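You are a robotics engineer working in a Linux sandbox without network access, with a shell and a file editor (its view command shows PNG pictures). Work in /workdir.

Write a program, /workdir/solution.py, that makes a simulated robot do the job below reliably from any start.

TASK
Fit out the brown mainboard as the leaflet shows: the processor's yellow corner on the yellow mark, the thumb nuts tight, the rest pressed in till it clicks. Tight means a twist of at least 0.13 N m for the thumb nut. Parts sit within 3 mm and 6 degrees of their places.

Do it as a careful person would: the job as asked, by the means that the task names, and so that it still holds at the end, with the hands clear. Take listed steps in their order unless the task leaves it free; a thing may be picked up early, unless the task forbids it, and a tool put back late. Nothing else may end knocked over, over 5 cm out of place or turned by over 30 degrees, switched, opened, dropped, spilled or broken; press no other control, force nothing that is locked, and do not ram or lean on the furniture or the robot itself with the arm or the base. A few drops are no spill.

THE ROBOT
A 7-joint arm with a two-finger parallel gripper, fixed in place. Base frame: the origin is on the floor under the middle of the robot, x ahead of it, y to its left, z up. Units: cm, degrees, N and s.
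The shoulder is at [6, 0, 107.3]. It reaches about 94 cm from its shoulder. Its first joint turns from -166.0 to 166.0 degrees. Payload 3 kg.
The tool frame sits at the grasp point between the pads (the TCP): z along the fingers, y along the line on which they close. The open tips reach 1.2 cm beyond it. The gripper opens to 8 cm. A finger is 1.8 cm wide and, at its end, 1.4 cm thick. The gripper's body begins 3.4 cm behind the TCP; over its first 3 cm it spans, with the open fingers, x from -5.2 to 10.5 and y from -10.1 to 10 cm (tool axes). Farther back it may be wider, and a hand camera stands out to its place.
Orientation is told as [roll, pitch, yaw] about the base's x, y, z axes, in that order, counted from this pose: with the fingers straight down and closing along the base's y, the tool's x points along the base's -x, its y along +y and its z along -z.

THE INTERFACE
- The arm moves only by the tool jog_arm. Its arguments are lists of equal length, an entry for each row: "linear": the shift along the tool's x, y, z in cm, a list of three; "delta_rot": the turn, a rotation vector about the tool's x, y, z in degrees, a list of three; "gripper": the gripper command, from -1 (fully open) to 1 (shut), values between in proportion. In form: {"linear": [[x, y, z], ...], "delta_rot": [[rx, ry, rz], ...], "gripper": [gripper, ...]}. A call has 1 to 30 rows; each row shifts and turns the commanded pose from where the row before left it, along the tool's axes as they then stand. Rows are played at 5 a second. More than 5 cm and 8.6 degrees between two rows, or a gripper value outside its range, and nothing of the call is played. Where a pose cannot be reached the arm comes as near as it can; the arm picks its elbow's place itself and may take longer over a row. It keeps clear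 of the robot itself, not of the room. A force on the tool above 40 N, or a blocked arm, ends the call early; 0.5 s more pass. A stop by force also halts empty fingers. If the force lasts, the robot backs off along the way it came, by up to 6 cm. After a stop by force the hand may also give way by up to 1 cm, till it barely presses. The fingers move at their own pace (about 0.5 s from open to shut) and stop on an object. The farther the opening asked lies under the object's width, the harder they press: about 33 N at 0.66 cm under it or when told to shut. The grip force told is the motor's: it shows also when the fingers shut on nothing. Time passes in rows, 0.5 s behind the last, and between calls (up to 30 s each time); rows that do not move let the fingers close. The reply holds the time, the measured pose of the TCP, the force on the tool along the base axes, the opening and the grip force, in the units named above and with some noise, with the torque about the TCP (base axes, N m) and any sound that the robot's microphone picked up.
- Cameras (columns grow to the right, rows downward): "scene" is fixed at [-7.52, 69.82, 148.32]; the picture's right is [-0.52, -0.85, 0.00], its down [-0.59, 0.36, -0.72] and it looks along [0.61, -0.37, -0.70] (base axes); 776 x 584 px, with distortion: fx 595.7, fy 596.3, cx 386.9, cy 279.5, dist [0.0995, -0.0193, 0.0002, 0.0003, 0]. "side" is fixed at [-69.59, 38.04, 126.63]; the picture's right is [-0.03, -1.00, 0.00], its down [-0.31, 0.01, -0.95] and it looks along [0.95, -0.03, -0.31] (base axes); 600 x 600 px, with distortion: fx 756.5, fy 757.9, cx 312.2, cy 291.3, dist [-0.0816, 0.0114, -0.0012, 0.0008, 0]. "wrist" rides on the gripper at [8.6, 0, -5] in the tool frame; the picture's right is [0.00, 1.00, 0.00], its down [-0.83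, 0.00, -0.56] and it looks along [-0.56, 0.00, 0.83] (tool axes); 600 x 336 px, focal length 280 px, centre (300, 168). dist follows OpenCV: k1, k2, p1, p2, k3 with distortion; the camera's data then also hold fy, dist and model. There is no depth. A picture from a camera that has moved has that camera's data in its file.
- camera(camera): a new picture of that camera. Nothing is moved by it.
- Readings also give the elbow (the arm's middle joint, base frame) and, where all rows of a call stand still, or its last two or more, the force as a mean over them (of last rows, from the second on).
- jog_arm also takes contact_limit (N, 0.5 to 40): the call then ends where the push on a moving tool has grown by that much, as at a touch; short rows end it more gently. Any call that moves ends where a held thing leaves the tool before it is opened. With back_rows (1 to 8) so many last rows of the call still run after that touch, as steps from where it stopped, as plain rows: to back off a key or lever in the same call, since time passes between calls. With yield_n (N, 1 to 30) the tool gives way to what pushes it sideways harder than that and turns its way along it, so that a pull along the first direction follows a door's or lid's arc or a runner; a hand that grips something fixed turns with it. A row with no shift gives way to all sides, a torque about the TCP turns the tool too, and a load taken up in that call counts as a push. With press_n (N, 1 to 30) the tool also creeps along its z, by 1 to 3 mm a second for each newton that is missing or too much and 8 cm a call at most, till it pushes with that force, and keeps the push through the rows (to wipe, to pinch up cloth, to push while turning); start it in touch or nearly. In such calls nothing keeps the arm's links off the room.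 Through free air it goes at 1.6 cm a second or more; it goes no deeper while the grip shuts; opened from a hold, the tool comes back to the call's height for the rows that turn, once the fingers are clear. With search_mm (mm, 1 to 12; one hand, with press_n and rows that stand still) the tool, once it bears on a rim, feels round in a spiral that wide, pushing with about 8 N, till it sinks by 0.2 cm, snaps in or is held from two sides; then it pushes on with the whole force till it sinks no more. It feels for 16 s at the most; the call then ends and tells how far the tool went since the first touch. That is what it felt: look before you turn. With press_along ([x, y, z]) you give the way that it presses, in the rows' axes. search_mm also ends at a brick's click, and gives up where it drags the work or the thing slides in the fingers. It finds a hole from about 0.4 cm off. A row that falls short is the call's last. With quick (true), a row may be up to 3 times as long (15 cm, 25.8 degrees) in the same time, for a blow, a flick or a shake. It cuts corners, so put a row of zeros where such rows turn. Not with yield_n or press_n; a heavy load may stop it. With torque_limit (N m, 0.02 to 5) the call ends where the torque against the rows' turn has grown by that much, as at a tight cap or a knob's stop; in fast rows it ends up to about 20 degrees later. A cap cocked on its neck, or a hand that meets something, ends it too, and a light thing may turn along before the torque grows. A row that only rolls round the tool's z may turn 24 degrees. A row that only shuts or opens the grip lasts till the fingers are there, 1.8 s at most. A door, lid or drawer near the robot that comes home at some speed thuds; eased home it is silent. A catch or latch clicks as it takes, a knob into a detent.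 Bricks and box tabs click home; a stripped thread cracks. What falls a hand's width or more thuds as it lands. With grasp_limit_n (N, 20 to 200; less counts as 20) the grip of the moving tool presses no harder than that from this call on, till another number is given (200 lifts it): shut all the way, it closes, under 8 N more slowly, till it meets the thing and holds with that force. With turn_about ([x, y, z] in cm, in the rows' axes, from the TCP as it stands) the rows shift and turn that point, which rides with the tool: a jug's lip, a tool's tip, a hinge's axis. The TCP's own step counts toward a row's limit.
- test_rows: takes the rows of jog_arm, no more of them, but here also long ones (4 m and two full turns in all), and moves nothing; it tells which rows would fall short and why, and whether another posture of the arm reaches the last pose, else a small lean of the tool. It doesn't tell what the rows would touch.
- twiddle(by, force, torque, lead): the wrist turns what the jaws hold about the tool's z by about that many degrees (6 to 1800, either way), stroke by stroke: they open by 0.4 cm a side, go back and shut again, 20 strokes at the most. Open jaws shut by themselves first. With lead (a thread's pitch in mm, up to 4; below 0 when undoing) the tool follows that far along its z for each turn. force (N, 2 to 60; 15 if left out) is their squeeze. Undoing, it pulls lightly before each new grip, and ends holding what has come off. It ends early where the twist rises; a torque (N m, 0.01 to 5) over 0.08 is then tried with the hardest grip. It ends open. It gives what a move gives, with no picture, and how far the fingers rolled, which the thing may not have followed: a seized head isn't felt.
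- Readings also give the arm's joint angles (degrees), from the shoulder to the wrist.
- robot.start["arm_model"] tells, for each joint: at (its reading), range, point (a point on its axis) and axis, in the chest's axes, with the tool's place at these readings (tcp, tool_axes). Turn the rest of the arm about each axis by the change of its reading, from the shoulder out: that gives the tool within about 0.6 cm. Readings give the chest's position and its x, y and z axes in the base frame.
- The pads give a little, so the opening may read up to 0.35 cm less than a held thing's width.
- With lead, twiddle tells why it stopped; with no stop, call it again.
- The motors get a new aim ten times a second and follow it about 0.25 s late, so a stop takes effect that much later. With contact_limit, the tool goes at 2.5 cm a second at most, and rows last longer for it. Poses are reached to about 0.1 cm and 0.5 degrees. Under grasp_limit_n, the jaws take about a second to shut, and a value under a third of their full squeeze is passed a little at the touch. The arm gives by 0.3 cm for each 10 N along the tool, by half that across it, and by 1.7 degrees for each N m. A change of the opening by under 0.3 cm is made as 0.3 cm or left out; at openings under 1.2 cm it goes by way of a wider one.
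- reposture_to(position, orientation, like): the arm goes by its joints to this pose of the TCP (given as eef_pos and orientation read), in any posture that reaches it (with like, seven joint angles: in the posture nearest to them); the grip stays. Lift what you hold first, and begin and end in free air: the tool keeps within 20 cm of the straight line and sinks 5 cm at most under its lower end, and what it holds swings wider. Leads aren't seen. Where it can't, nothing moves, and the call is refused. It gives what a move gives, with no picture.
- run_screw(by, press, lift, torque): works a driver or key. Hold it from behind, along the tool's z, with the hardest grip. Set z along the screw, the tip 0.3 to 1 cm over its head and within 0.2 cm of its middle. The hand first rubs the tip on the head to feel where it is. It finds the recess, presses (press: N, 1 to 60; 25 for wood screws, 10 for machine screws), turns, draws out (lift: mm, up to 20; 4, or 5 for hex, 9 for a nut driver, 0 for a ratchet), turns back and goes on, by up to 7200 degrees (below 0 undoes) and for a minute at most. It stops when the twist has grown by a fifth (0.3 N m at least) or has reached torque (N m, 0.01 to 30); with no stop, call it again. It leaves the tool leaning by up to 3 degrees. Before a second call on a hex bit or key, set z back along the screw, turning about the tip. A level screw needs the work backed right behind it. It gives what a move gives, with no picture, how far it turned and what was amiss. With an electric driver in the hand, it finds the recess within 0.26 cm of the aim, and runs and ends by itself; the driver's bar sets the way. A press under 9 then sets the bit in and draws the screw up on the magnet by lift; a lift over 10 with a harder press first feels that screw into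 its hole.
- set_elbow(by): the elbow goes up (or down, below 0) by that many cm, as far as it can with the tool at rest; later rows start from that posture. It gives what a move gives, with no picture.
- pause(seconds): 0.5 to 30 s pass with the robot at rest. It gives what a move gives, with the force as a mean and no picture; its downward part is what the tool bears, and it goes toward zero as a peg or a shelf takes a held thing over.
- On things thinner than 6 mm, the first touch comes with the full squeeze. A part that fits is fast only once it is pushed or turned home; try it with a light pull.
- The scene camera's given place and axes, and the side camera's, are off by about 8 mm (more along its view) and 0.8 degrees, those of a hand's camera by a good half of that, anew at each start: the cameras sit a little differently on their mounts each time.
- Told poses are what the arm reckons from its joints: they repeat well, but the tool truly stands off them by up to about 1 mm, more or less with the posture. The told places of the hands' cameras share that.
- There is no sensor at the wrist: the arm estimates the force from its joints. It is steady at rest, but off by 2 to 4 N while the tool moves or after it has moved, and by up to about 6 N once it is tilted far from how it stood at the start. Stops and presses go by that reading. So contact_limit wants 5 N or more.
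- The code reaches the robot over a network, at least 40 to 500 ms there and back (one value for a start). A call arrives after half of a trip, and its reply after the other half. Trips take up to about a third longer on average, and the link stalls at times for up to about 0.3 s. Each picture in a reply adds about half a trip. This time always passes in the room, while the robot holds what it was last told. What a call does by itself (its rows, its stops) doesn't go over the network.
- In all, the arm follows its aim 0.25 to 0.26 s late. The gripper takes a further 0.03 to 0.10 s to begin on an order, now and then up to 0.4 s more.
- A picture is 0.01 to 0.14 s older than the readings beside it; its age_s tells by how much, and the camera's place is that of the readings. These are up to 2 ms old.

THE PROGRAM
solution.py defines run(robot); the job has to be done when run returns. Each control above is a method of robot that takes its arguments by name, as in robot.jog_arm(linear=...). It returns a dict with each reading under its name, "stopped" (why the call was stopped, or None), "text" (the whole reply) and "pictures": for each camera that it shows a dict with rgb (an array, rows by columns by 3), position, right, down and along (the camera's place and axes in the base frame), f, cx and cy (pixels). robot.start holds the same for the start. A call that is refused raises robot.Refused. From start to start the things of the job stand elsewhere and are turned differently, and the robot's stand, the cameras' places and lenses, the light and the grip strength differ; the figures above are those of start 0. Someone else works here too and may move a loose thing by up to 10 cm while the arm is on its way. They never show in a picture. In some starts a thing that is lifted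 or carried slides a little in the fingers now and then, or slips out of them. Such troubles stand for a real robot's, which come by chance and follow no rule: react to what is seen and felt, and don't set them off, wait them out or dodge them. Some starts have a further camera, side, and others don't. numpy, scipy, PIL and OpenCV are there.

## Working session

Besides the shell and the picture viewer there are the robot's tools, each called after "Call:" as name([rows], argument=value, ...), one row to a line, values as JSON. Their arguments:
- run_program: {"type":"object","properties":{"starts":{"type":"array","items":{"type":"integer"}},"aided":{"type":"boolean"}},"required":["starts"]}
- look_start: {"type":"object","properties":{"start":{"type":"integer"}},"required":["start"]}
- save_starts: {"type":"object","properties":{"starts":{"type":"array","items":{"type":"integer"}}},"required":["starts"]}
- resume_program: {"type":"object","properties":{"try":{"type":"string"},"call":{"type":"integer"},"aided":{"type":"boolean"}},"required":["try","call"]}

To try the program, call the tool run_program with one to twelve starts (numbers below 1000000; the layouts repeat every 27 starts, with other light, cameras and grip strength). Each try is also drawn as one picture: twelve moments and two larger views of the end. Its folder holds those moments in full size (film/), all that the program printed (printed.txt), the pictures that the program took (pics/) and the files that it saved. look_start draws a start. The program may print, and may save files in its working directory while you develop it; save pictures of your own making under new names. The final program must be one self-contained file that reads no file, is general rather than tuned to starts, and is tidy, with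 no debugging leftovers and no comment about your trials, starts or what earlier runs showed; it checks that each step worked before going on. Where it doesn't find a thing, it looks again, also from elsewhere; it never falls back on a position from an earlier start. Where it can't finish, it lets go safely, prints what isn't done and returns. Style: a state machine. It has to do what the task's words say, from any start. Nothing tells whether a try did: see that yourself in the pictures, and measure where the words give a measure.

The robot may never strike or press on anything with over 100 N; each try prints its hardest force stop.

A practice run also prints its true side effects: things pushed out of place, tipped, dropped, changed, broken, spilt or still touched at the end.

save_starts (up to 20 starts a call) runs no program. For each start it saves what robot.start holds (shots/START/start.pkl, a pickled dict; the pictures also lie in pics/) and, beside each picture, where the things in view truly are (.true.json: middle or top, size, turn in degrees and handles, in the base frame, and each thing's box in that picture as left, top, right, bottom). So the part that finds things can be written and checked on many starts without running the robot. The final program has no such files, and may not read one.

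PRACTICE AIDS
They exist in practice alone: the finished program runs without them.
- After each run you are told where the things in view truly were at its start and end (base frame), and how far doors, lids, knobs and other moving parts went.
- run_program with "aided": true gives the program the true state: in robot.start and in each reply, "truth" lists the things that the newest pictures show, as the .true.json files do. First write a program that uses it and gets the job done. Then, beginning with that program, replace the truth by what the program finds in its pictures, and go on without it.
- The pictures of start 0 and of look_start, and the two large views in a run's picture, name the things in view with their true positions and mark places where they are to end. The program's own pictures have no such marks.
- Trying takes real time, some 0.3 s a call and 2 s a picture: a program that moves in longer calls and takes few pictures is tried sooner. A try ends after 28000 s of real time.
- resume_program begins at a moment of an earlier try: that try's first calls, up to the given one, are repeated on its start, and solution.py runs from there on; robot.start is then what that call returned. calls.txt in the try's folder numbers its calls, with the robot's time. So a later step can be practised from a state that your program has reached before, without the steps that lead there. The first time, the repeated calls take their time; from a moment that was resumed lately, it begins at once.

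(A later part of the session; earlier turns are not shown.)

```bash
cd /workdir && cat src/f_find.py; cat src/a_geom.py
```

```text
# ---------------------------------------------------------------------------------------------
# Finding the board and the parts
# ---------------------------------------------------------------------------------------------


def spot_board(view, middle, half, heights):
    """Level poses (base frame) at which the board's top view matches a picture, the likeliest first."""
    step = 0.5

    def features(rgb):
        light, hue = shade(rgb)
        return np.dstack([light, 2.0 * (hue[..., 0] - hue[..., 2])]).astype(np.float32)

    window = level_grid(10 * Z, 19, step / 2)[16:-16]
    depth, face = BOARD.cast(window.reshape(-1, 3), np.tile(-Z, (window[..., 0].size, 1)))
    colours = np.where(np.isfinite(depth)[:, None], np.array(list(COLOURS.values()))[BOARD.colours[face]], 105)
    template = cv2.GaussianBlur(features(colours.reshape(window.shape)), None, 1.6)[::2, ::2].copy()
    found = []
    for height, yaw in itertools.product(heights, range(0, 360, 5)):
        grid = level_grid(0 * Z, half, step) @ turn(Z * -yaw) + [*middle[:2], height]
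        scores = cv2.matchTemplate(features(view.sample(view.project(grid))), template, cv2.TM_CCOEFF_NORMED)
        _, score, _, (column, row) = cv2.minMaxLoc(scores)
        place = grid[row + template.shape[0] // 2, column + template.shape[1] // 2]
        found.append((score, pose(place, turn(Z * yaw))))
    kept = []
    for _, place in sorted(found, key=lambda entry: -entry[0])[:60]:
        if all(distance > 10 or angle > 20 for distance, angle in (gap(place, other) for other in kept)):
            kept.append(place)
    return kept


def white_balance(views):
    """The gains that make the mat beside the board a neutral grey of the brightness in COLOURS."""
    points = np.array([(side * x, y, MAT) for side in (1, -1) for x in np.arange(13.6, 17, 0.5) for y in range(-12, 12)])
    colours = np.concatenate([view.sample(view.project(points)[None])[0][view.clear(points)] for view in views])
    grey = colours.mean(1, keepdims=True)
    return np.median(grey / np.maximum(colours, 1), 0) * 100 / np.median(grey)


BENCH = (-56.0, 50.0, -18.0, 22.0)      # where the middle of a part may be
FLAT = [0.4, 0.4, 0.05, 0.3, 0.3, 5]    # how far a fit may move a part that rests flat, and any other
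FREE = [0.5, 0.5, 0.5, 8, 8, 8]
DECOYS = SCENERY + HOLDERS + Boxes.of([(-13.1, 13.1, -12.3, 12.3, -0.7, 1.0), (-0.4, 9.2, 9.3, 11.3, 0, 2.9),    # board
                                       *((x, x + 20, 9 if abs(x + 10) > 40 else 18, 30, TABLE, TABLE)          # desk pad
                                         for x in range(-60, 60, 20))])


@dataclass
class Sighting:
    pose: np.ndarray
    flat: bool = False                  # it rests squarely on the ground or in a holder
    support: float = 0.0                # the share of its edges that the pictures bear out
    colour: float = 0.0                 # how far its colours agree, from -1 to 1
    merit: float = -1.0                 # for choosing between poses

    @property
    def sure(self):
        return self.support > 0.45 and self.support + 0.5 * self.colour > 0.7

    def rank(self):
        return self.merit + self.sure


class Search:
    """Looks for one kind of part in some views, leaving out what the known parts cover. With old
    views, which may show parts that have gone since, it keeps near a pose."""

    def __init__(self, kind, views, known, near=None):
        self.kind, self.views, self.blockers = kind, views, boxes_of(known, HOLDERS + SHEET)
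        self.masks = [1.0 - (view.covered(boxes_of(known).grown(0.1)) | view.covered(view.fingers.grown(0.15)))
                      for view in views]
        if near is not None:
            around = kind.body.grown(1 + 0.5 * kind.radius).at(near)
            self.masks = [mask * view.covered(around) for mask, view in zip(self.masks, views)]

    def trust(self):
        """For each view and pixel, how much a suitable colour counts: less on the scenery and in wide patches."""
        maps = []
        for view in self.views:
            suits = np.float32(view.evidence[::4, ::4, NAMES.index(self.kind.keys[0])] > 0.25)
            reach = 1.5 * self.kind.radius * view.focus[0] / max(1.2 * (view.eye[2] - MAT), 8)
            wide = cv2.resize(cv2.GaussianBlur(suits, None, reach / 4), tuple(view.size))
            maps.append((1 - 0.6 * view.covered(DECOYS)) * np.minimum(1.2 - wide, 1))
        return maps

    def colour_score(self, poses, count, rough=False):
        """For each pose, the evidence summed over the surface that the views show, and that surface."""
        shape = self.kind.shape
        points, faces, area = shape.patches
        area, points, faces = area * max(len(points) / count, 1), points[:count], faces[:count]
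        points, normals = (np.float32(p @ poses[:, :3, :3].transpose(0, 2, 1)) for p in (points, shape.normals[faces]))
        points += poses[:, None, :3, 3]
        score, shown = np.zeros((2, len(poses)))
        for n, (view, mask) in enumerate(zip(self.views, self.masks)):
            k = np.flatnonzero(view.inside(view.project(poses[:, :3, 3]), -120))
            pixels = view.project(points[k])
            weights = area * np.maximum(np.sum(unit(view.eye - points[k]) * normals[k], 2), 0) * view.inside(pixels, 0)
            column, row = np.moveaxis(np.clip(pixels + 0.5, 0, view.size - 1).astype(int), 2, 0)
            weights *= mask[row, column] * ~((points[k, :, 2] < MAT - 0.4) & (ground_height(view.on_level(pixels, MAT)) > TABLE))
            values = view.evidence[row, column, shape.colours[faces]]
            if rough:
                values = np.where(values > 0, values * self.trust[n][row, column], 0.6 * values)
            score[k] += np.sum(weights * values, 1)
            shown[k] += weights.sum(1)
        return score, shown

    def rating(self, poses, count):
        """The colour score, less what speaks against a part's being there."""
        x, y = poses[:, :2, 3].T
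        lift = np.minimum(self.kind.clearance(poses), 6)
        score = self.colour_score(poses, count, rough=True)[0]
        score -= np.abs(score) * (0.02 * np.abs(lift) + 0.15 * np.maximum(-0.15 - lift, 0))
        return np.where((BENCH[0] < x) & (x < BENCH[1]) & (BENCH[2] < y) & (y < BENCH[3]), score, -np.inf)

    def proposals(self, count, flat):
        """Poses on the ground that put one of the part's key colours on a pixel of that colour."""
        kind, out = self.kind, [np.zeros((0, 4, 4))]
        points, faces, _ = kind.shape.patches
        for key, (view, mask, trust) in itertools.product(kind.keys, zip(self.views, self.masks, self.trust)):
            chance = (np.maximum(view.evidence[..., NAMES.index(key)] - 0.4, 0) * mask * trust ** 2).ravel()
            n = int(min(count / len(kind.keys) / len(self.views), 20 * chance.sum()))
            if n:
                pixels = np.array(np.divmod(RANDOM.choice(len(chance), n, p=chance / chance.sum()), view.size[0])).T
                axes = CUBE[RANDOM.integers(24, size=n)] if flat else Rotation.random(n, RANDOM).as_matrix()
                axes[:n // 4] = np.eye(3)
                axes = turn(Z * RANDOM.uniform(0, 360, (n, 1))) @ axes
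                spots = RANDOM.choice(points[kind.shape.colours[faces] == NAMES.index(key)], n)
                spots = (axes @ spots[..., None])[..., 0]
                level, low = np.full(n, MAT), (kind.outline @ axes[:, 2].T).min(0)
                for _ in range(2):
                    places = view.on_level(pixels[:, ::-1], (level - low + spots[:, 2])[:, None]) - spots
                    level = ground_height(places)
                out.append(pose(places, axes))
        return np.concatenate(out)

    def distinct(self, poses, count, most, share=-1e6):
        """The best poses, down to a share of the top rating, leaving out those that are like a better one."""
        scores = self.rating(poses, count)
        order, kept = np.argsort(-scores)[:1500], []
        while len(order) and len(kept) < most and scores[order[0]] > share * (abs(scores.max()) + 1e-3):
            kept.append(order[0])
            twins = (poses[order[0]] @ self.kind.twins)[:, :3, :3].reshape(-1, 9)
            cosine = ((poses[order, :3, :3].reshape(-1, 9) @ twins.T).max(1) - 1) / 2
            apart = np.linalg.norm(poses[order, :3, 3] - poses[order[0], :3, 3], axis=1)
            order = order[(apart > 0.35 * self.kind.radius) | (cosine < np.cos(np.radians(30)))]
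        return poses[kept]

    def climb(self, poses, flat):
        """Moves each pose to where its colours agree best, by random steps whose spread follows the good ones."""
        free = np.repeat([0.4 + 0.1 * self.kind.radius, 16], 3) * ([1, 1, 0, 0, 0, 1] if flat else 1)
        tries, rounds = (16, 9) if flat else (36, 16)
        spread, each = np.tile(np.eye(6), (len(poses), 1, 1)), np.arange(len(poses))[:, None]
        for _ in range(rounds if len(poses) else 0):
            draws = RANDOM.normal(size=(len(poses), tries, 6)) @ np.linalg.cholesky(spread).transpose(0, 2, 1)
            draws[:, 0] = 0
            steps = draws * free
            turns = turn(steps[..., 3:].reshape(-1, 3)).reshape(-1, tries, 3, 3)
            tried = pose(poses[:, None, :3, 3] + steps[..., :3], turns @ poses[:, None, :3, :3])
            good = np.argsort(-self.rating(tried.reshape(-1, 4, 4), 160).reshape(-1, tries), 1)[:, :tries // 4]
            poses, draws = tried[each[:, 0], good[:, 0]], draws[each, good]
            spread = 0.35 * spread + 0.5 * draws.transpose(0, 2, 1) @ draws / good.shape[1]
        return poses

    def candidates(self, flat, seeds):
        """The poses that suit the colours best, with those of the first one's other turns that do as well."""
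        poses = self.climb(np.concatenate([self.distinct(self.proposals(5000, flat), 80, 16 if flat else 8), seeds]), flat)
        for first in self.distinct(poses, 600, 1):
            others = pose(first[:3, 3], first[:3, :3] @ CUBE)
            if flat:
                others = np.array([self.kind.resting(first[:3, 3], t[:3, :3], ground_height(first[:3, 3])) for t in others])
            poses = np.concatenate([poses, self.climb(self.distinct(others, 200, 12 if flat else 6), flat)])
        return self.distinct(poses, 600, 8 if flat else 5, 0.55)

    def mark_score(self, place):
        """From -1 to 1: whether the pictures show gold where the part's contacts or its mark are to be seen."""
        shape, gold, score, total = self.kind.shape, NAMES.index("gold"), 0.0, 0.3
        points, faces, area = shape.patches
        points, normals = points[shape.colours[faces] == gold], shape.normals[faces[shape.colours[faces] == gold]]
        for view in self.views if len(points) and self.kind is not NUT else ():
            eye, spots = apply(inverse(place), view.eye), apply(place, points)
            seen = (view.clear(spots) & (shape.cast(eye, points - eye)[0] > 0.998)
                    & (self.blockers.cast(view.eye, spots - view.eye) > 0.99))
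            weights = (area * np.sum(unit(eye - points) * normals, 1) * 20 ** 2 / (eye @ eye))[seen]
            column, row = view.project(spots[seen]).round().astype(int).T
            score, total = score + weights @ view.evidence[row, column, gold], total + weights.sum()
        return score / total

    def fin_score(self, place):
        """From -1 to 1: whether the pictures show stripes on just those faces where the fins are seen."""
        shape, score, total = self.kind.shape, 0.0, 1e-6
        points, faces, _ = shape.patches
        points, normals = points[shape.finned[faces]], shape.normals[faces[shape.finned[faces]]]
        points = points * (1 - 0.2 * (1 - np.abs(normals)))
        for view, normal in itertools.product(self.views, np.r_[np.eye(3), -np.eye(3)]):
            on_face = apply(place, points[normals @ normal > 0.9][:200])
            on_face = on_face[view.clear(on_face) & (self.blockers.cast(view.eye, on_face - view.eye) > 0.99)]
            sight = view.eye - place[:3, 3]
            facing = unit(sight) @ place[:3, :3] @ normal
            if len(on_face) > 10 and facing > 0.2:
                pairs = [[view.project(on_face + s * axis) for s in (0.08, -0.08)]
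                         for axis in place[:3, :3].T[np.abs(normal) < 0.5]]
                across, along = (np.abs(np.subtract(*shade(view.sample(np.array(pair)))[0])).mean() for pair in pairs)
                stripes = (across - along) / (across + along + 0.08)
                pixels = np.linalg.norm(np.subtract(*pairs[0]), axis=1).mean()
                least = np.clip(0.35 * (pixels - 1.2), 0, 0.3) * (1 - 0.5 * abs(normal[1]))     # if there are fins
                lit = np.clip(view.sample(np.array(pairs[0])).mean() / 25 - 0.4, 0.05, 1)
                weight = lit * len(on_face) * facing / (sight @ sight)
                score += weight * (least - abs(stripes) if abs(normal[0]) > 0.5 or normal[2] < -0.5 else stripes - least)
                total += weight
        return score / total

    def by_fins(self, place, doubt=0.03):
        """Of the poses in which the part has this outline, the one that suits the fins that are seen."""
        if not self.kind.shape.finned.any():
            return place
        alike = self.kind.alike
        scores = [self.fin_score(t) + 0.05 * t[2, 2] for t in place @ alike] + doubt * (np.trace(alike, 0, 1, 2) > 3.9)
        return place @ alike[np.argmax(scores)]

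    def judge(self, place, flat, reaches):
        """Fits the part's edges from a pose, and tells how well all agrees there."""
        views = [view for view in self.views if view.inside(view.project(place[:3, 3]), -40)]
        views = sorted(views, key=lambda view: np.linalg.norm(view.eye - place[:3, 3]))[:4]
        if not views:
            return Sighting(place)
        fit = fit_edges(self.kind.shape, place, views, FLAT if flat else FREE, reaches=reaches, blockers=self.blockers)
        (score,), (shown,) = self.colour_score(fit.pose[None], 1500)
        support, colour = fit.support * fit.count / (fit.count + 3), score / (shown + 0.5)
        details = 0.5 * self.fin_score(fit.pose) if self.kind.shape.finned.any() else 0.25 * self.mark_score(fit.pose)
        likely = 0.12 * flat + 0.03 * place[2, 2] + 0.1 * min(place[2, 2], 0)
        merit = support + 0.6 * colour + details + 0.15 * np.log(shown + 0.5) + likely
        return Sighting(fit.pose, flat, support, colour, merit)

    def confirm(self, place, flat):
        """The best sighting at about a pose."""
        return max((self.judge(place, flat, reaches) for reaches in ((3, 2, 2), (6, 3, 2), (12, 6, 3, 2))),
                   key=Sighting.rank)

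    def best(self, hints=()):
        """The likeliest sighting. Hints are sightings that may still hold."""
        flat = self.candidates(True, np.zeros((0, 4, 4)))
        free = self.candidates(False, np.concatenate([flat[:4], np.reshape([hint.pose for hint in hints], (-1, 4, 4))]))
        found = [self.confirm(hint.pose, hint.flat) for hint in hints]
        for sighting in found:
            sighting.merit += 0.12
        found += [self.judge(place, True, (6, 3, 2)) for place in flat]
        found += [self.judge(place, False, (8, 5, 3, 2)) for place in free]
        best = max(found, key=Sighting.rank, default=Sighting(np.eye(4)))
        flipped = [self.judge(place, best.flat and place[2, :3] @ best.pose[2, :3] > 0.9, (5, 3, 2))
                   for place in best.pose @ self.kind.flips]
        best = max([best] + flipped, key=Sighting.rank)
        return dataclasses.replace(best, pose=self.by_fins(best.pose))
"""Fit out the mainboard as its leaflet shows.

Lengths are in cm and angles in degrees. A pose is a 4 x 4 matrix. Unless said otherwise, places are
in the board's frame: origin in the middle of the board's top face, y towards its ports, z up.
"""
import dataclasses
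import functools
import itertools
import re
from dataclasses import dataclass, field

import cv2
import numpy as np
from scipy.spatial import ConvexHull
from scipy.spatial.distance import cdist
from scipy.spatial.transform import Rotation

cv2.setNumThreads(1)
RANDOM = np.random.default_rng(0)

# ---------------------------------------------------------------------------------------------
# Geometry
# ---------------------------------------------------------------------------------------------

X, Y, Z = np.eye(3)
DOWN = np.diag([-1.0, 1.0, -1.0])       # the tool's axes at orientation [0, 0, 0]
CUBE = Rotation.create_group("O").as_matrix()   # the turns that leave a cube as it is


def unit(v):
    return v / np.maximum(np.linalg.norm(v, axis=-1, keepdims=True), 1e-9)


def turn(vector):
    """The rotation matrix (or matrices) of a rotation vector in degrees."""
    return Rotation.from_rotvec(np.asarray(vector, float), degrees=True).as_matrix()


def rotvec(matrix):
    return Rotation.from_matrix(matrix).as_rotvec(degrees=True)


def pose(place=(0, 0, 0), axes=np.eye(3)):
    place, axes = np.asarray(place, float), np.asarray(axes, float)
    out = np.zeros(np.broadcast_shapes(place.shape[:-1], axes.shape[:-2]) + (4, 4))
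    out[..., :3, :3], out[..., :3, 3], out[..., 3, 3] = axes, place, 1
    return out


def inverse(t):
    return np.linalg.inv(t)


def apply(t, points):
    return np.asarray(points, float) @ t[:3, :3].T + t[:3, 3]


def shifted(t, by):
    return pose(t[..., :3, 3] + by, t[..., :3, :3])


def angle_between(a, b):
    return np.degrees(np.arccos(np.clip(np.sum(unit(a) * unit(b), axis=-1), -1, 1)))


def gap(a, b):
    """The distance and the angle between two poses."""
    return np.linalg.norm(a[:3, 3] - b[:3, 3]), np.linalg.norm(rotvec(a[:3, :3].T @ b[:3, :3]))


def swing(a, b):
    """The shortest turn that takes direction a to direction b, as a rotation vector."""
    return unit(np.cross(a, b)) * angle_between(a, b)[..., None]


def heading(v):
    return np.degrees(np.arctan2(v[..., 1], v[..., 0]))


def tool_axes(yaw, tilt=0.0):
    """Fingers down and the camera on the -y side, tilted so as to raise the camera, then turned."""
    return turn(Z * (yaw + 90)) @ turn(Y * tilt) @ DOWN


@dataclass
class Boxes:
    """A set of oriented boxes: their poses and half sizes."""
    poses: np.ndarray
    halves: np.ndarray

    @staticmethod
    def of(spans):
        """From rows of (x0, x1, y0, y1, z0, z1)."""
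        spans = np.array(spans, float).reshape(-1, 3, 2)
        return Boxes(pose(spans.mean(2)), np.abs(spans[..., 1] - spans[..., 0]) / 2)

    def at(self, t):
        """The boxes moved by one pose, or by each of several."""
        moved = (t.reshape(-1, 1, 4, 4) @ self.poses).reshape(-1, 4, 4)
        return Boxes(moved, np.tile(self.halves, (len(moved) // max(len(self.halves), 1), 1)))

    def __add__(self, other):
        return Boxes(np.concatenate([self.poses, other.poses]), np.concatenate([self.halves, other.halves]))

    def corners(self):
        signs = np.array(list(itertools.product((-1, 1), repeat=3)))
        local = self.halves[:, None] * signs
        return (local @ self.poses[:, :3, :3].transpose(0, 2, 1) + self.poses[:, None, :3, 3]).reshape(-1, 3)

    def grown(self, by):
        return Boxes(self.poses, np.maximum(self.halves + by, 1e-3))

    def cast(self, origin, rays):
        """For each ray, how many of its lengths away it first meets a box."""
        axes = self.poses[:, :3, :3]
        start = ((origin - self.poses[:, None, :3, 3]) @ axes).astype(np.float32)
        slope = (rays.reshape(-1, 3) @ axes + 1e-9).astype(np.float32)
        middle, half = -start / slope, self.halves[:, None].astype(np.float32) / np.abs(slope)
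        near, far = (middle - half).max(2), (middle + half).min(2)
        return np.where((near < far) & (far > 0), near, np.inf).min(0, initial=np.inf).reshape(rays.shape[:-1])

    def room(self, other, most=3.0):
        """For each box, its distance to the other boxes by separating axes; below 0 they overlap."""
        out = np.full(len(self.halves), float(most))
        reach_a, reach_b = ((np.abs(b.poses[:, :3, :3]) @ b.halves[..., None])[..., 0] for b in (self, other))
        apart = np.abs(self.poses[:, None, :3, 3] - other.poses[None, :, :3, 3]) - reach_a[:, None] - reach_b
        i, j = np.nonzero(apart.max(2) < most)
        if len(i):
            a, b = (t[:, :3, :3].transpose(0, 2, 1) for t in (self.poses[i], other.poses[j]))
            crossed = np.cross(a[:, :, None], b[:, None]).reshape(-1, 9, 3)
            axes = unit(np.concatenate([a, b, crossed], 1))
            between = np.abs(axes @ (self.poses[i, :3, 3] - other.poses[j, :3, 3])[..., None])
            for rows, half in ((a, self.halves[i]), (b, other.halves[j])):
                between = between - np.abs(axes @ rows.transpose(0, 2, 1)) @ half[..., None]
            between = np.where(np.linalg.norm(axes, axis=2) > 0.99, between[..., 0], -np.inf)
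            np.minimum.at(out, i, between.max(1))
        return out
```

```bash
cd /workdir && sed -n 296,335p src/g_job.py && cat src/c_vision.py
```

```text
                self.clue = np.array(part.kind.holders[0]) if part.kind.holders else None
                return self.search
            if not part.flat and not part.examined:
                return self.examine
            self.move = self.plan(self.others)
            if np.isfinite(self.move.cost):
                return self.approach
        return self.setback(self.make_room)

    def make_room(self):
        """Puts aside a loose part that is in the way of the one whose turn it is."""
        part = self.part
        needed = part.boxes + part.kind.body.at(self.board @ pose(self.free_seats(part.kind)))
        distances = {other: other.boxes.room(needed, 12).min() for other in self.others
                     if other.pose is not None and other.seat is None and other.kind.rests}
        near = sorted((other for other in distances if distances[other] < 12), key=distances.get)
        for other in near[:3]:
            if np.isfinite(self.plan([p for p in self.others if p is not other]).cost):
                return self.put_aside([other] + near)
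        return self.put_aside(near) if part.examined else self.examine

    def put_aside(self, parts):
        """Plans a move out of the way for the first of these parts that has one."""
        for self.part in [part for part in parts if not part.moved_aside]:
            part = self.part
            if part.flat or part.examined or self.look_closely(Sighting(part.pose), part.views):
                self.move = self.plan(self.others, aside=True)
                if np.isfinite(self.move.cost):
                    return self.approach
        return self.choose

    # States: moving a part

    def approach(self):
        """Goes to just short of the grasp, and makes sure that the part is where it was seen."""
        arm, part, move = self.arm, self.part, self.move
        arm.opening = openings(move.width, move.skew)[0]
        self.way = way_out(arm, move.tool, part.boxes, self.obstacles(self.others))
        if not self.travel(shifted(move.tool, self.way)):
            part.failed.append(move.tool)


# ---------------------------------------------------------------------------------------------
# Shapes and pictures
# ---------------------------------------------------------------------------------------------

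# How the materials look once the grey mat is made neutral: red, green, blue.
COLOURS = {
    "black": (26, 26, 26), "brown": (50, 45, 42), "slate": (50, 51, 52), "metal": (115, 115, 115),
    "white": (150, 147, 140), "gold": (110, 86, 28), "orange": (120, 58, 22), "red": (100, 32, 29),
    "green": (36, 68, 42), "teal": (26, 62, 59), "blue": (44, 72, 110), "navy": (26, 30, 42),
}
NAMES = list(COLOURS)
UNKNOWN = -1


def shade(rgb):
    """Log brightness, and the log colour that is left without it."""
    logs = np.log(np.maximum(rgb, 0) + np.float32(8))
    light = logs.mean(-1)
    return light, logs - light[..., None]


LIGHTS, HUES = shade(np.array(list(COLOURS.values()), np.float32))
VIVID = np.linalg.norm(HUES, axis=1) > 0.33


def likeness(hue, colour):
    """From 0 to 1: how well log colours suit the materials with these numbers, whatever the light."""
    size = np.linalg.norm(HUES[colour], axis=-1)
    total = np.sum(hue * hue, -1)
    along = np.sum(hue * HUES[colour], -1) / np.maximum(size, 1e-3)
    across = np.maximum(total - along ** 2, 0) / (0.04 + 0.22 * np.maximum(along, 0)) ** 2
    vivid = np.clip((along + 0.02) / (0.05 + 0.2 * size ** 2) - 1, 0, 1) * np.exp(-across / 2)
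    return np.where(VIVID[colour], vivid, np.exp(-total / 0.1))


@dataclass
class Solid:
    """A convex body between two polygons. A "plain" one shows all its edges, a "finned" one (fins up,
    along y) only its outline, and a "vague" one none."""
    lower: np.ndarray
    upper: np.ndarray
    colour: str
    finish: str = "plain"

    def at(self, t):
        return Solid(apply(t, self.lower), apply(t, self.upper), self.colour, self.finish)


def prism(outline, z0, z1, *look):
    return Solid(*(np.c_[outline, np.full(len(outline), z)] for z in (z0, z1)), *look)


def block(x0, x1, y0, y1, z0, z1, *look):
    return prism([(x0, y0), (x1, y0), (x1, y1), (x0, y1)], z0, z1, *look)


def rod(x, y, radius, z0, z1, *look):
    angles = np.linspace(0, 2 * np.pi, 8 + 4 * int(radius / 0.25), endpoint=False)
    return prism(np.c_[x + radius * np.cos(angles), y + radius * np.sin(angles)], z0, z1, *look)


class Shape:
    """Coloured solids, with points along their edges."""

    def __init__(self, solids, spacing=0.2):
        self.solids, self.faces, self.firsts = solids, [], []
        normals, colours, finned, edges = [], [], [], []
        for solid in solids:
            low, up, first, n = solid.lower, solid.upper, len(self.faces), len(solid.lower)
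            faces = [np.array([low[k - 1], low[k], up[k], up[k - 1]]) for k in range(n)] + [low, up]
            for face in faces:
                normal = unit(np.cross(face[1] - face[0], face[2] - face[1]))
                normals.append(normal * np.sign(normal @ (face.mean(0) - (low + up).mean(0) / 2)))
            for k in range(n if solid.finish != "vague" else 0):
                edges += [(low[k - 1], low[k], first + k, first + n), (up[k - 1], up[k], first + k, first + n + 1),
                          (low[k], up[k], first + k, first + (k + 1) % n)]
            self.firsts.append(first)
            self.faces += faces
            colours += [NAMES.index(solid.colour)] * len(faces)
            finned += [solid.finish == "finned"] * len(faces)
        self.normals, self.colours, self.finned = np.array(normals), np.array(colours), np.array(finned)
        self.offsets = np.array([n @ face[0] for n, face in zip(self.normals, self.faces)])
        self.corners = np.concatenate(self.faces)
        a, b, *sides = (np.array(column) for column in zip(*edges))
        counts = np.maximum(1, np.round(np.linalg.norm(b - a, axis=1) / spacing)).astype(int)
        edge = np.repeat(np.arange(len(a)), counts)
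        share = np.concatenate([(np.arange(n) + 0.5) / n for n in counts])[:, None]
        points = a[edge] + share * (b - a)[edge]
        bare = ~self.contains(points, -0.01)
        self.points, self.tangents = points[bare], unit(b - a)[edge][bare]
        self.sides = np.array(sides).T[edge][bare]
        self.sharp = (np.prod(self.normals[self.sides], 1).sum(1) < 0.6) & ~self.finned[self.sides[:, 0]]

    def contains(self, points, margin=0.0):
        return (np.maximum.reduceat(points @ self.normals.T - self.offsets, self.firsts, 1) < margin).any(1)

    def patches(self):
        """Points spread evenly over the bare surface, the faces that they lie on, and the area of each."""
        triangles = [(k, face[0], face[i - 1], face[i]) for k, face in enumerate(self.faces) for i in range(2, len(face))]
        face, a, b, c = (np.array(column) for column in zip(*triangles))
        areas = np.cumsum(np.linalg.norm(np.cross(b - a, c - a), axis=1) / 2)
        count = 3000
        k = np.searchsorted(areas, RANDOM.random(count) * areas[-1])
        s, t = np.sort(RANDOM.random((2, count, 1)), 0)
        points = a[k] * s + b[k] * (t - s) + c[k] * (1 - t)
        bare = ~self.contains(points + 0.005 * self.normals[face[k]])
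        return points[bare], face[k][bare], areas[-1] / count

    def cast(self, origins, rays):
        """For each ray, how many of its lengths away it first meets the shape, and which face."""
        slope = (rays @ self.normals.T + 1e-9).astype(np.float32)
        t = (self.offsets - origins @ self.normals.T).astype(np.float32) / slope
        entering = np.where(slope < 0, t, -np.inf)
        near = np.maximum.reduceat(entering, self.firsts, 1)
        far = np.minimum.reduceat(np.where(slope > 0, t, np.inf), self.firsts, 1)
        first = np.where((near < far) & (near > 0), near, np.inf).min(1)
        return first, np.argmax(entering == first[:, None], 1)


class View:
    """A picture, white-balanced, with its camera's pose."""

    def __init__(self, data, camera, gains=(1, 1, 1), fingers=None):
        self.image = data["rgb"].astype(np.float32) * np.array(gains, np.float32)
        self.pose, self.fingers = camera, fingers
        self.focus = np.array([data["f"], data.get("fy", data["f"])])
        self.centre = np.array([data["cx"], data["cy"]]) - 0.5
        self.distortion = data.get("dist")
        self.size = np.array(self.image.shape[1::-1])

    @property
    def eye(self):
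        return self.pose[:3, 3]

    def project(self, points):
        local = (points - self.eye) @ self.pose[:3, :3]
        flat = local[..., :2] / np.maximum(local[..., 2:], 1e-3)
        if self.distortion is not None:
            square = np.minimum(np.sum(flat * flat, -1, keepdims=True), 1)
            flat = flat * (1 + self.distortion[0] * square + self.distortion[1] * square ** 2)
        return flat * self.focus + self.centre

    def rays(self, pixels):
        flat = (pixels - self.centre) / self.focus
        return np.concatenate([flat, np.ones_like(flat[..., :1])], -1) @ self.pose[:3, :3].T

    def on_level(self, pixels, height):
        rays = self.rays(pixels)
        return self.eye + rays * (height - self.eye[2]) / np.minimum(rays[..., 2:], -1e-3)

    def inside(self, pixels, border=3):
        return np.all((pixels >= border) & (pixels <= self.size - 1 - border), -1)

    def sample(self, pixels, image=None):
        """The picture's values at a two-dimensional array of pixels."""
        return cv2.remap(self.image if image is None else image, pixels.astype(np.float32), None,
                         cv2.INTER_LINEAR, borderMode=cv2.BORDER_REPLICATE)

    def covered(self, boxes):
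        """Which pixels these boxes cover."""
        mask = np.zeros(self.image.shape[:2], np.uint8)
        for corners in boxes.corners().reshape(-1, 8, 3):
            if ((corners - self.eye) @ self.pose[:3, 2]).max() > 0:
                outline = cv2.convexHull(np.clip(self.project(corners), -1e6, 1e6).round().astype(np.int32))
                cv2.fillConvexPoly(mask, outline, 1)
        return mask > 0

    def background(self, level):
        """For each pixel, the brightness of the bare ground around it."""
        small = np.clip(level[::4, ::4], 0, 255).astype(np.uint8)
        mat = ground_height(self.on_level(4 * np.dstack(np.indices(small.shape)[::-1]), MAT)) == MAT
        ground = cv2.medianBlur(small, 41)
        if mat.any():
            ground[mat] = cv2.medianBlur(np.where(mat, small, np.median(small[mat]).astype(np.uint8)), 41)[mat]
        return cv2.resize(ground, tuple(self.size))

    def evidence(self):
        """For each pixel and material, from -1 to 1: how it speaks for that material and against the ground."""
        light, hue = shade(cv2.GaussianBlur(self.image, None, 0.7))
        level = np.exp(light) - 8
        above = light - np.log(self.background(level) + 8.0)
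        grain = np.sqrt(cv2.GaussianBlur((light - cv2.GaussianBlur(light, None, 1.5)) ** 2, None, 2.0))
        tinted = np.clip((np.linalg.norm(hue, axis=2) - 0.22) / 0.2, 0, 1)
        dark = np.clip((52 - level) / 20, -1, 1)
        shiny = np.interp(above, [-0.9, -0.6, -0.25, -0.06, 0.02, 0.19], [-0.15, 0.3, 0.3, -0.15, -0.15, 0.7])
        bright = shiny + np.clip(grain / 0.06 - 0.5, 0, 0.7)
        maps = []
        for k, name in enumerate(NAMES):
            if VIVID[k]:
                unclear = np.clip((16 - level) / 8, 0, 1) + np.clip((level - 150) / 40, 0, 0.8)
                maps.append(np.maximum(2 * likeness(hue, k) - 1, unclear - 1))
            elif name == "navy":
                blue = np.clip((hue[..., 2] - hue[..., 0] - 0.03) / 0.12, -0.3, 1)
                maps.append(np.clip((75 - level) / 40, -1.5, 0.5) + 0.8 * blue - 2 * tinted * (blue < 0.5))
            else:
                maps.append((np.minimum(bright, 1) if name in ("metal", "white") else 0.5 * dark) - 1.3 * tinted)
        return np.clip(np.dstack(maps), -1, 1).astype(np.float16)

    def clear(self, points):
        """Which points are in the picture and not behind a finger."""
        seen = self.inside(self.project(points))
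        if self.fingers is not None:
            seen &= self.fingers.cast(self.eye, points - self.eye) > 1
        return seen


def level_grid(middle, half, step):
    """Points of a level square, as rows along y and columns along x."""
    line = np.arange(-half, half + step / 2, step)
    return np.dstack([*np.meshgrid(line, line), np.zeros((len(line),) * 2)]) + middle


def trace_edges(shape, place, view, reach, blockers=None):
    """The shape's edge points that a view shows, their normals in the picture, and the three likeliest
    edges across each within `reach` pixels: their offsets and their scores."""
    eye = apply(inverse(place), view.eye)
    facing = (shape.normals @ eye > shape.offsets)[shape.sides]
    points = apply(place, shape.points)
    k = np.flatnonzero((facing[:, 0] != facing[:, 1]) | (facing[:, 0] & shape.sharp))
    k = k[view.clear(points[k])]
    if blockers is not None:
        k = k[blockers.cast(view.eye, points[k] - view.eye) > 0.995]
    k = k[shape.cast(eye, shape.points[k] - eye)[0] > 0.998]
    pixels = view.project(points[k])
    tangents = unit(view.project(points[k] + 0.05 * shape.tangents[k] @ place[:3, :3].T) - pixels)
    normals = tangents[:, ::-1] * [1, -1]
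    beside = []
    for offset in (-2.0, -0.5, 0.5, 2.0):
        depth, face = shape.cast(eye, view.rays(pixels + offset * normals) @ place[:3, :3])
        beside.append((np.where(np.isfinite(depth), shape.colours[face], UNKNOWN), shape.normals[face]))
    (far_left, _), (left, left_normal), (right, right_normal), (far_right, _) = beside
    plain = (left == right) & ((left == UNKNOWN) | (np.sum(left_normal * right_normal, 1) > 0.8))
    keep = ~plain & (left == far_left) & (right == far_right)
    k, pixels, tangents, normals, left, right = (a[keep] for a in (k, pixels, tangents, normals, left, right))
    if not len(k):
        return k, pixels, normals, np.zeros((0, 3)), np.zeros((0, 3))

    steps = np.arange(-reach - 2, reach + 2.1, 0.5)
    line = pixels[:, None] + steps[:, None] * normals[:, None]
    profile = sum(view.sample(line + along * tangents[:, None]) for along in (-1.2, 0, 1.2)) / 3
    slope = np.linalg.norm(profile[:, 4:-2] - profile[:, 2:-4], axis=2)
    before, here, after = slope[:, :-2], slope[:, 1:-1], slope[:, 2:]
    offsets = steps[4:-4] + 0.25 * (after - before) / np.maximum(2 * here - before - after, 1e-3)
    light, hue = shade(profile)
    rise = light[:, 7:-1] - light[:, 1:-7]
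    contrast = np.sqrt(rise ** 2 + np.sum((hue[:, 7:-1] - hue[:, 1:-7]) ** 2, 2))
    scores = ((here >= before) & (here > after)) * contrast ** 2 / (contrast ** 2 + 0.15 ** 2)
    scores = scores * here / (here + 0.25 * here.max(1, keepdims=True) + 1e-3)
    for own, other, near, far in ((left, right, hue[:, :-8], hue[:, 8:]), (right, left, hue[:, 8:], hue[:, :-8])):
        known = (own != UNKNOWN)[:, None]
        scores *= np.where(known, 0.25 + 0.75 * likeness(near, own[:, None]), 1)
        scores *= np.where(known & (VIVID[own] & (own != other))[:, None], 1 - 0.8 * likeness(far, own[:, None]), 1)
    expected = np.where((left != UNKNOWN) & (right != UNKNOWN), LIGHTS[right] - LIGHTS[left], 0)[:, None]
    scores *= np.where((np.abs(expected) > 0.7) & (expected * rise < 0), 0.1, 1)
    scores *= np.where(left == right, 0.5, 1)[:, None]
    best = np.argsort(-scores, 1)[:, :3]
    return k, pixels, normals, np.take_along_axis(offsets, best, 1), np.take_along_axis(scores, best, 1)


@dataclass
class Fit:
    pose: np.ndarray
    support: float                      # the share of the expected edge points that the pictures bear out
    count: int                          # how many were expected
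    mount: np.ndarray                   # how the camera had to be moved on the hand


def fit_edges(shape, place, views, slack, axes=np.eye(3), reaches=(8, 4, 2), blockers=None):
    """Moves a shape till its edges lie on those in the pictures. `slack` tells how far it may be off
    along and about the given axes; six more numbers let the views' camera move on its mount too."""
    free = len(slack)
    total, mount, support, count = np.zeros(12), np.eye(4), 0.0, 0
    stiffness = np.diag(1 / np.maximum(slack, 1e-4) ** 2)
    for reach in reaches:
        rates, offsets, scores = [], [], []
        for view in views:
            k, pixels, normals, found, score = trace_edges(shape, place, view, reach, blockers)
            points, moves = apply(place, shape.points[k]), []
            for rows, pivot in ((axes.T, place[:3, 3]), (-view.pose[:3, :3].T, view.eye))[:free // 6]:
                moves += [np.broadcast_to(a, points.shape) for a in rows]
                moves += [np.radians(np.cross(a, points - pivot)) for a in rows]
            rates.append(np.sum((view.project(points + 0.01 * np.array(moves)) - pixels) * normals, 2).T / 0.01)
            offsets.append(found)
            scores.append(score)
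        rates, offsets, scores = (np.concatenate(a) for a in (rates, offsets, scores))
        change, count = np.zeros(12), len(rates)
        for spread in np.geomspace(0.6 * reach, max(0.2 * reach, 0.5), 12):
            weights = scores * np.exp(-0.5 * ((offsets - (rates @ change[:free])[:, None]) / spread) ** 2)
            support = float(np.minimum(weights.sum(1) / 0.25, 1).sum()) / max(count, 1)
            weights /= (weights.sum(1, keepdims=True) + 0.15) * (1 + spread) ** 2
            change[:free] = np.linalg.solve(rates.T @ (rates * weights.sum(1, keepdims=True)) + stiffness,
                                            rates.T @ np.sum(weights * offsets, 1) - stiffness @ total[:free])
        total += change
        place = pose(place[:3, 3] + axes @ change[:3], turn(axes @ change[3:6]) @ place[:3, :3])
        nudge = pose(change[6:9], turn(change[9:]))
        mount = mount @ nudge
        for view in views:
            view.pose = view.pose @ nudge
    return Fit(place, support, count, mount)
```

```bash
cd /workdir && cat runs/035*/printed.txt; cat seq.sh ex.sh; grep -n "plan coin\|== .* coin" runs/034_start71/log.txt | head -80
```

```text
pulled [-0.04  0.08  0.16]r[-0.8  0.1 -0.1] [  1.   2. -17.] [-0.04, 0.27, -0.07] 1.65 915
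  paused [-0.02  0.16  0.43]r[-0.6  0.2 -0.1] [  2.   2. -10.] [0.07, 0.24, -0.08] 1.65 946
  paused [-0.02  0.16  0.53]r[-0.4  0.2 -0.2] [ 2.  1. -8.] [0.11, 0.21, -0.11] 1.65 976
pulled [-0.01  0.33  0.81]r[-0.9  0.2 -0.2] [  0.   5. -22.] [0.05, 0.29, -0.12] 1.65 984
  paused [-0.01  0.39  1.08]r[-0.7  0.4 -0.2] [  1.   4. -15.] [0.18, 0.36, -0.15] 1.65 1014
  paused [0.05 0.39 1.23]r[-0.5  0.6 -0.3] [  2.   3. -11.] [0.31, 0.4, -0.14] 1.67 1045
pulled [0.06 0.44 1.3 ]r[-0.9  0.6 -0.2] [  0.  -2. -28.] [0.31, 0.43, -0.14] 1.67 1052
  paused [0.2  0.76 2.  ]r[-0.1  1.2  0.3] [-1.  0. -2.] [-0.02, 0.04, -0.02] 1.67 1078
  paused [0.25 0.67 1.91]r[-0.3  1.2  0.3] [-1.  1. -1.] [0.02, 0.02, 0.04] 1.67 1109
pulled [0.27 0.67 2.02]r[-0.3  1.2  0.3] [-0.  1. -2.] [0.01, 0.07, -0.02] 1.67 1110
  paused [0.25 0.67 2.01]r[-0.3  1.2  0.3] [-0.  0. -2.] [0.04, 0.08, -0.04] 1.65 1140
  paused [0.26 0.67 2.01]r[-0.3  1.2  0.3] [-0.  1. -2.] [0.02, 0.05, -0.03] 1.65 1171
eased [0.26 0.67 2.01]r[-0.3  1.2  0.3] [-0.  1. -2.] [0.02, 0.05, -0.03] 1.65 1171
#!/bin/sh
# compact state sequence of a log
grep " == " $1 | awk '{n=$5 $6; if(n!=p) printf "\n%s %s %s:", $1,$2,n; p=n; printf " %s",$4} END {print ""}' | sed 's/ approach take carry insert release/ OK/; s/ choose//g'
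#!/bin/sh
# ex.sh run from to : log lines of calls from..to
awk -v a=$2 -v b=$3 '$1>=a && $1<=b' runs/$1/log.txt | grep -v " == \(choose\|take \|insert\|release\)" | sed 's/  */ /g; s/\[ /[/g; s/ \]/]/g' | cut -c1-${4:-190}
102:129 t286  plan coin cell cost 6.5 skew (0, 0) w 0.3 at [ 0.79  0.   -1.47] lean 52 yaw -89 -> seat [-4.4 -7.8  1. ] lean 7 yaw -90
103:129 t286  == approach coin cell
106:132 t302  == take coin cell
108:137 t311  == lift coin cell
110:138 t314  == carry coin cell
112:140 t317  == carry coin cell
114:142 t319  == carry coin cell
116:144 t321  == carry coin cell
119:146 t323  == insert coin cell
122:164 t346  == release coin cell
125:170 t352  == press coin cell
126:170 t352  == search coin cell
129:180 t373  == choose coin cell
130:180 t373  plan coin cell cost 6.6 skew (0, 0) w 0.3 at [ 0.79  0.   -1.47] lean 53 yaw -89 -> seat [-4.4 -7.8  1. ] lean 7 yaw -90
131:180 t373  == approach coin cell
134:182 t389  == take coin cell
137:188 t400  == search coin cell
140:198 t423  == choose coin cell
141:198 t423  plan coin cell cost 9.2 skew (-5, 0) w 0.3 at [-0.66  0.   -1.63] lean 30 yaw -94 -> seat [-4.4 -7.8  1. ] lean 30 yaw -90
142:198 t423  == approach coin cell
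145:200 t441  == take coin cell
148:206 t453  == search coin cell
151:216 t474  == choose coin cell
152:216 t474  plan coin cell cost 8.1 skew (-5, 0) w 0.3 at [-0.66  0.   -1.6 ] lean 23 yaw 85 -> seat [-4.4 -7.8  1. ] lean 23 yaw 90
153:216 t474  == approach coin cell
156:218 t489  == take coin cell
159:224 t500  == search coin cell
162:235 t526  == choose coin cell
163:235 t526  plan coin cell cost 6.4 skew (0, 0) w 0.3 at [-0.44  0.   -1.69] lean 22 yaw -95 -> seat [-4.4 -7.8  1. ] lean 22 yaw -90
164:235 t526  == approach coin cell
167:237 t542  == take coin cell
170:244 t555  == give_up coin cell
```

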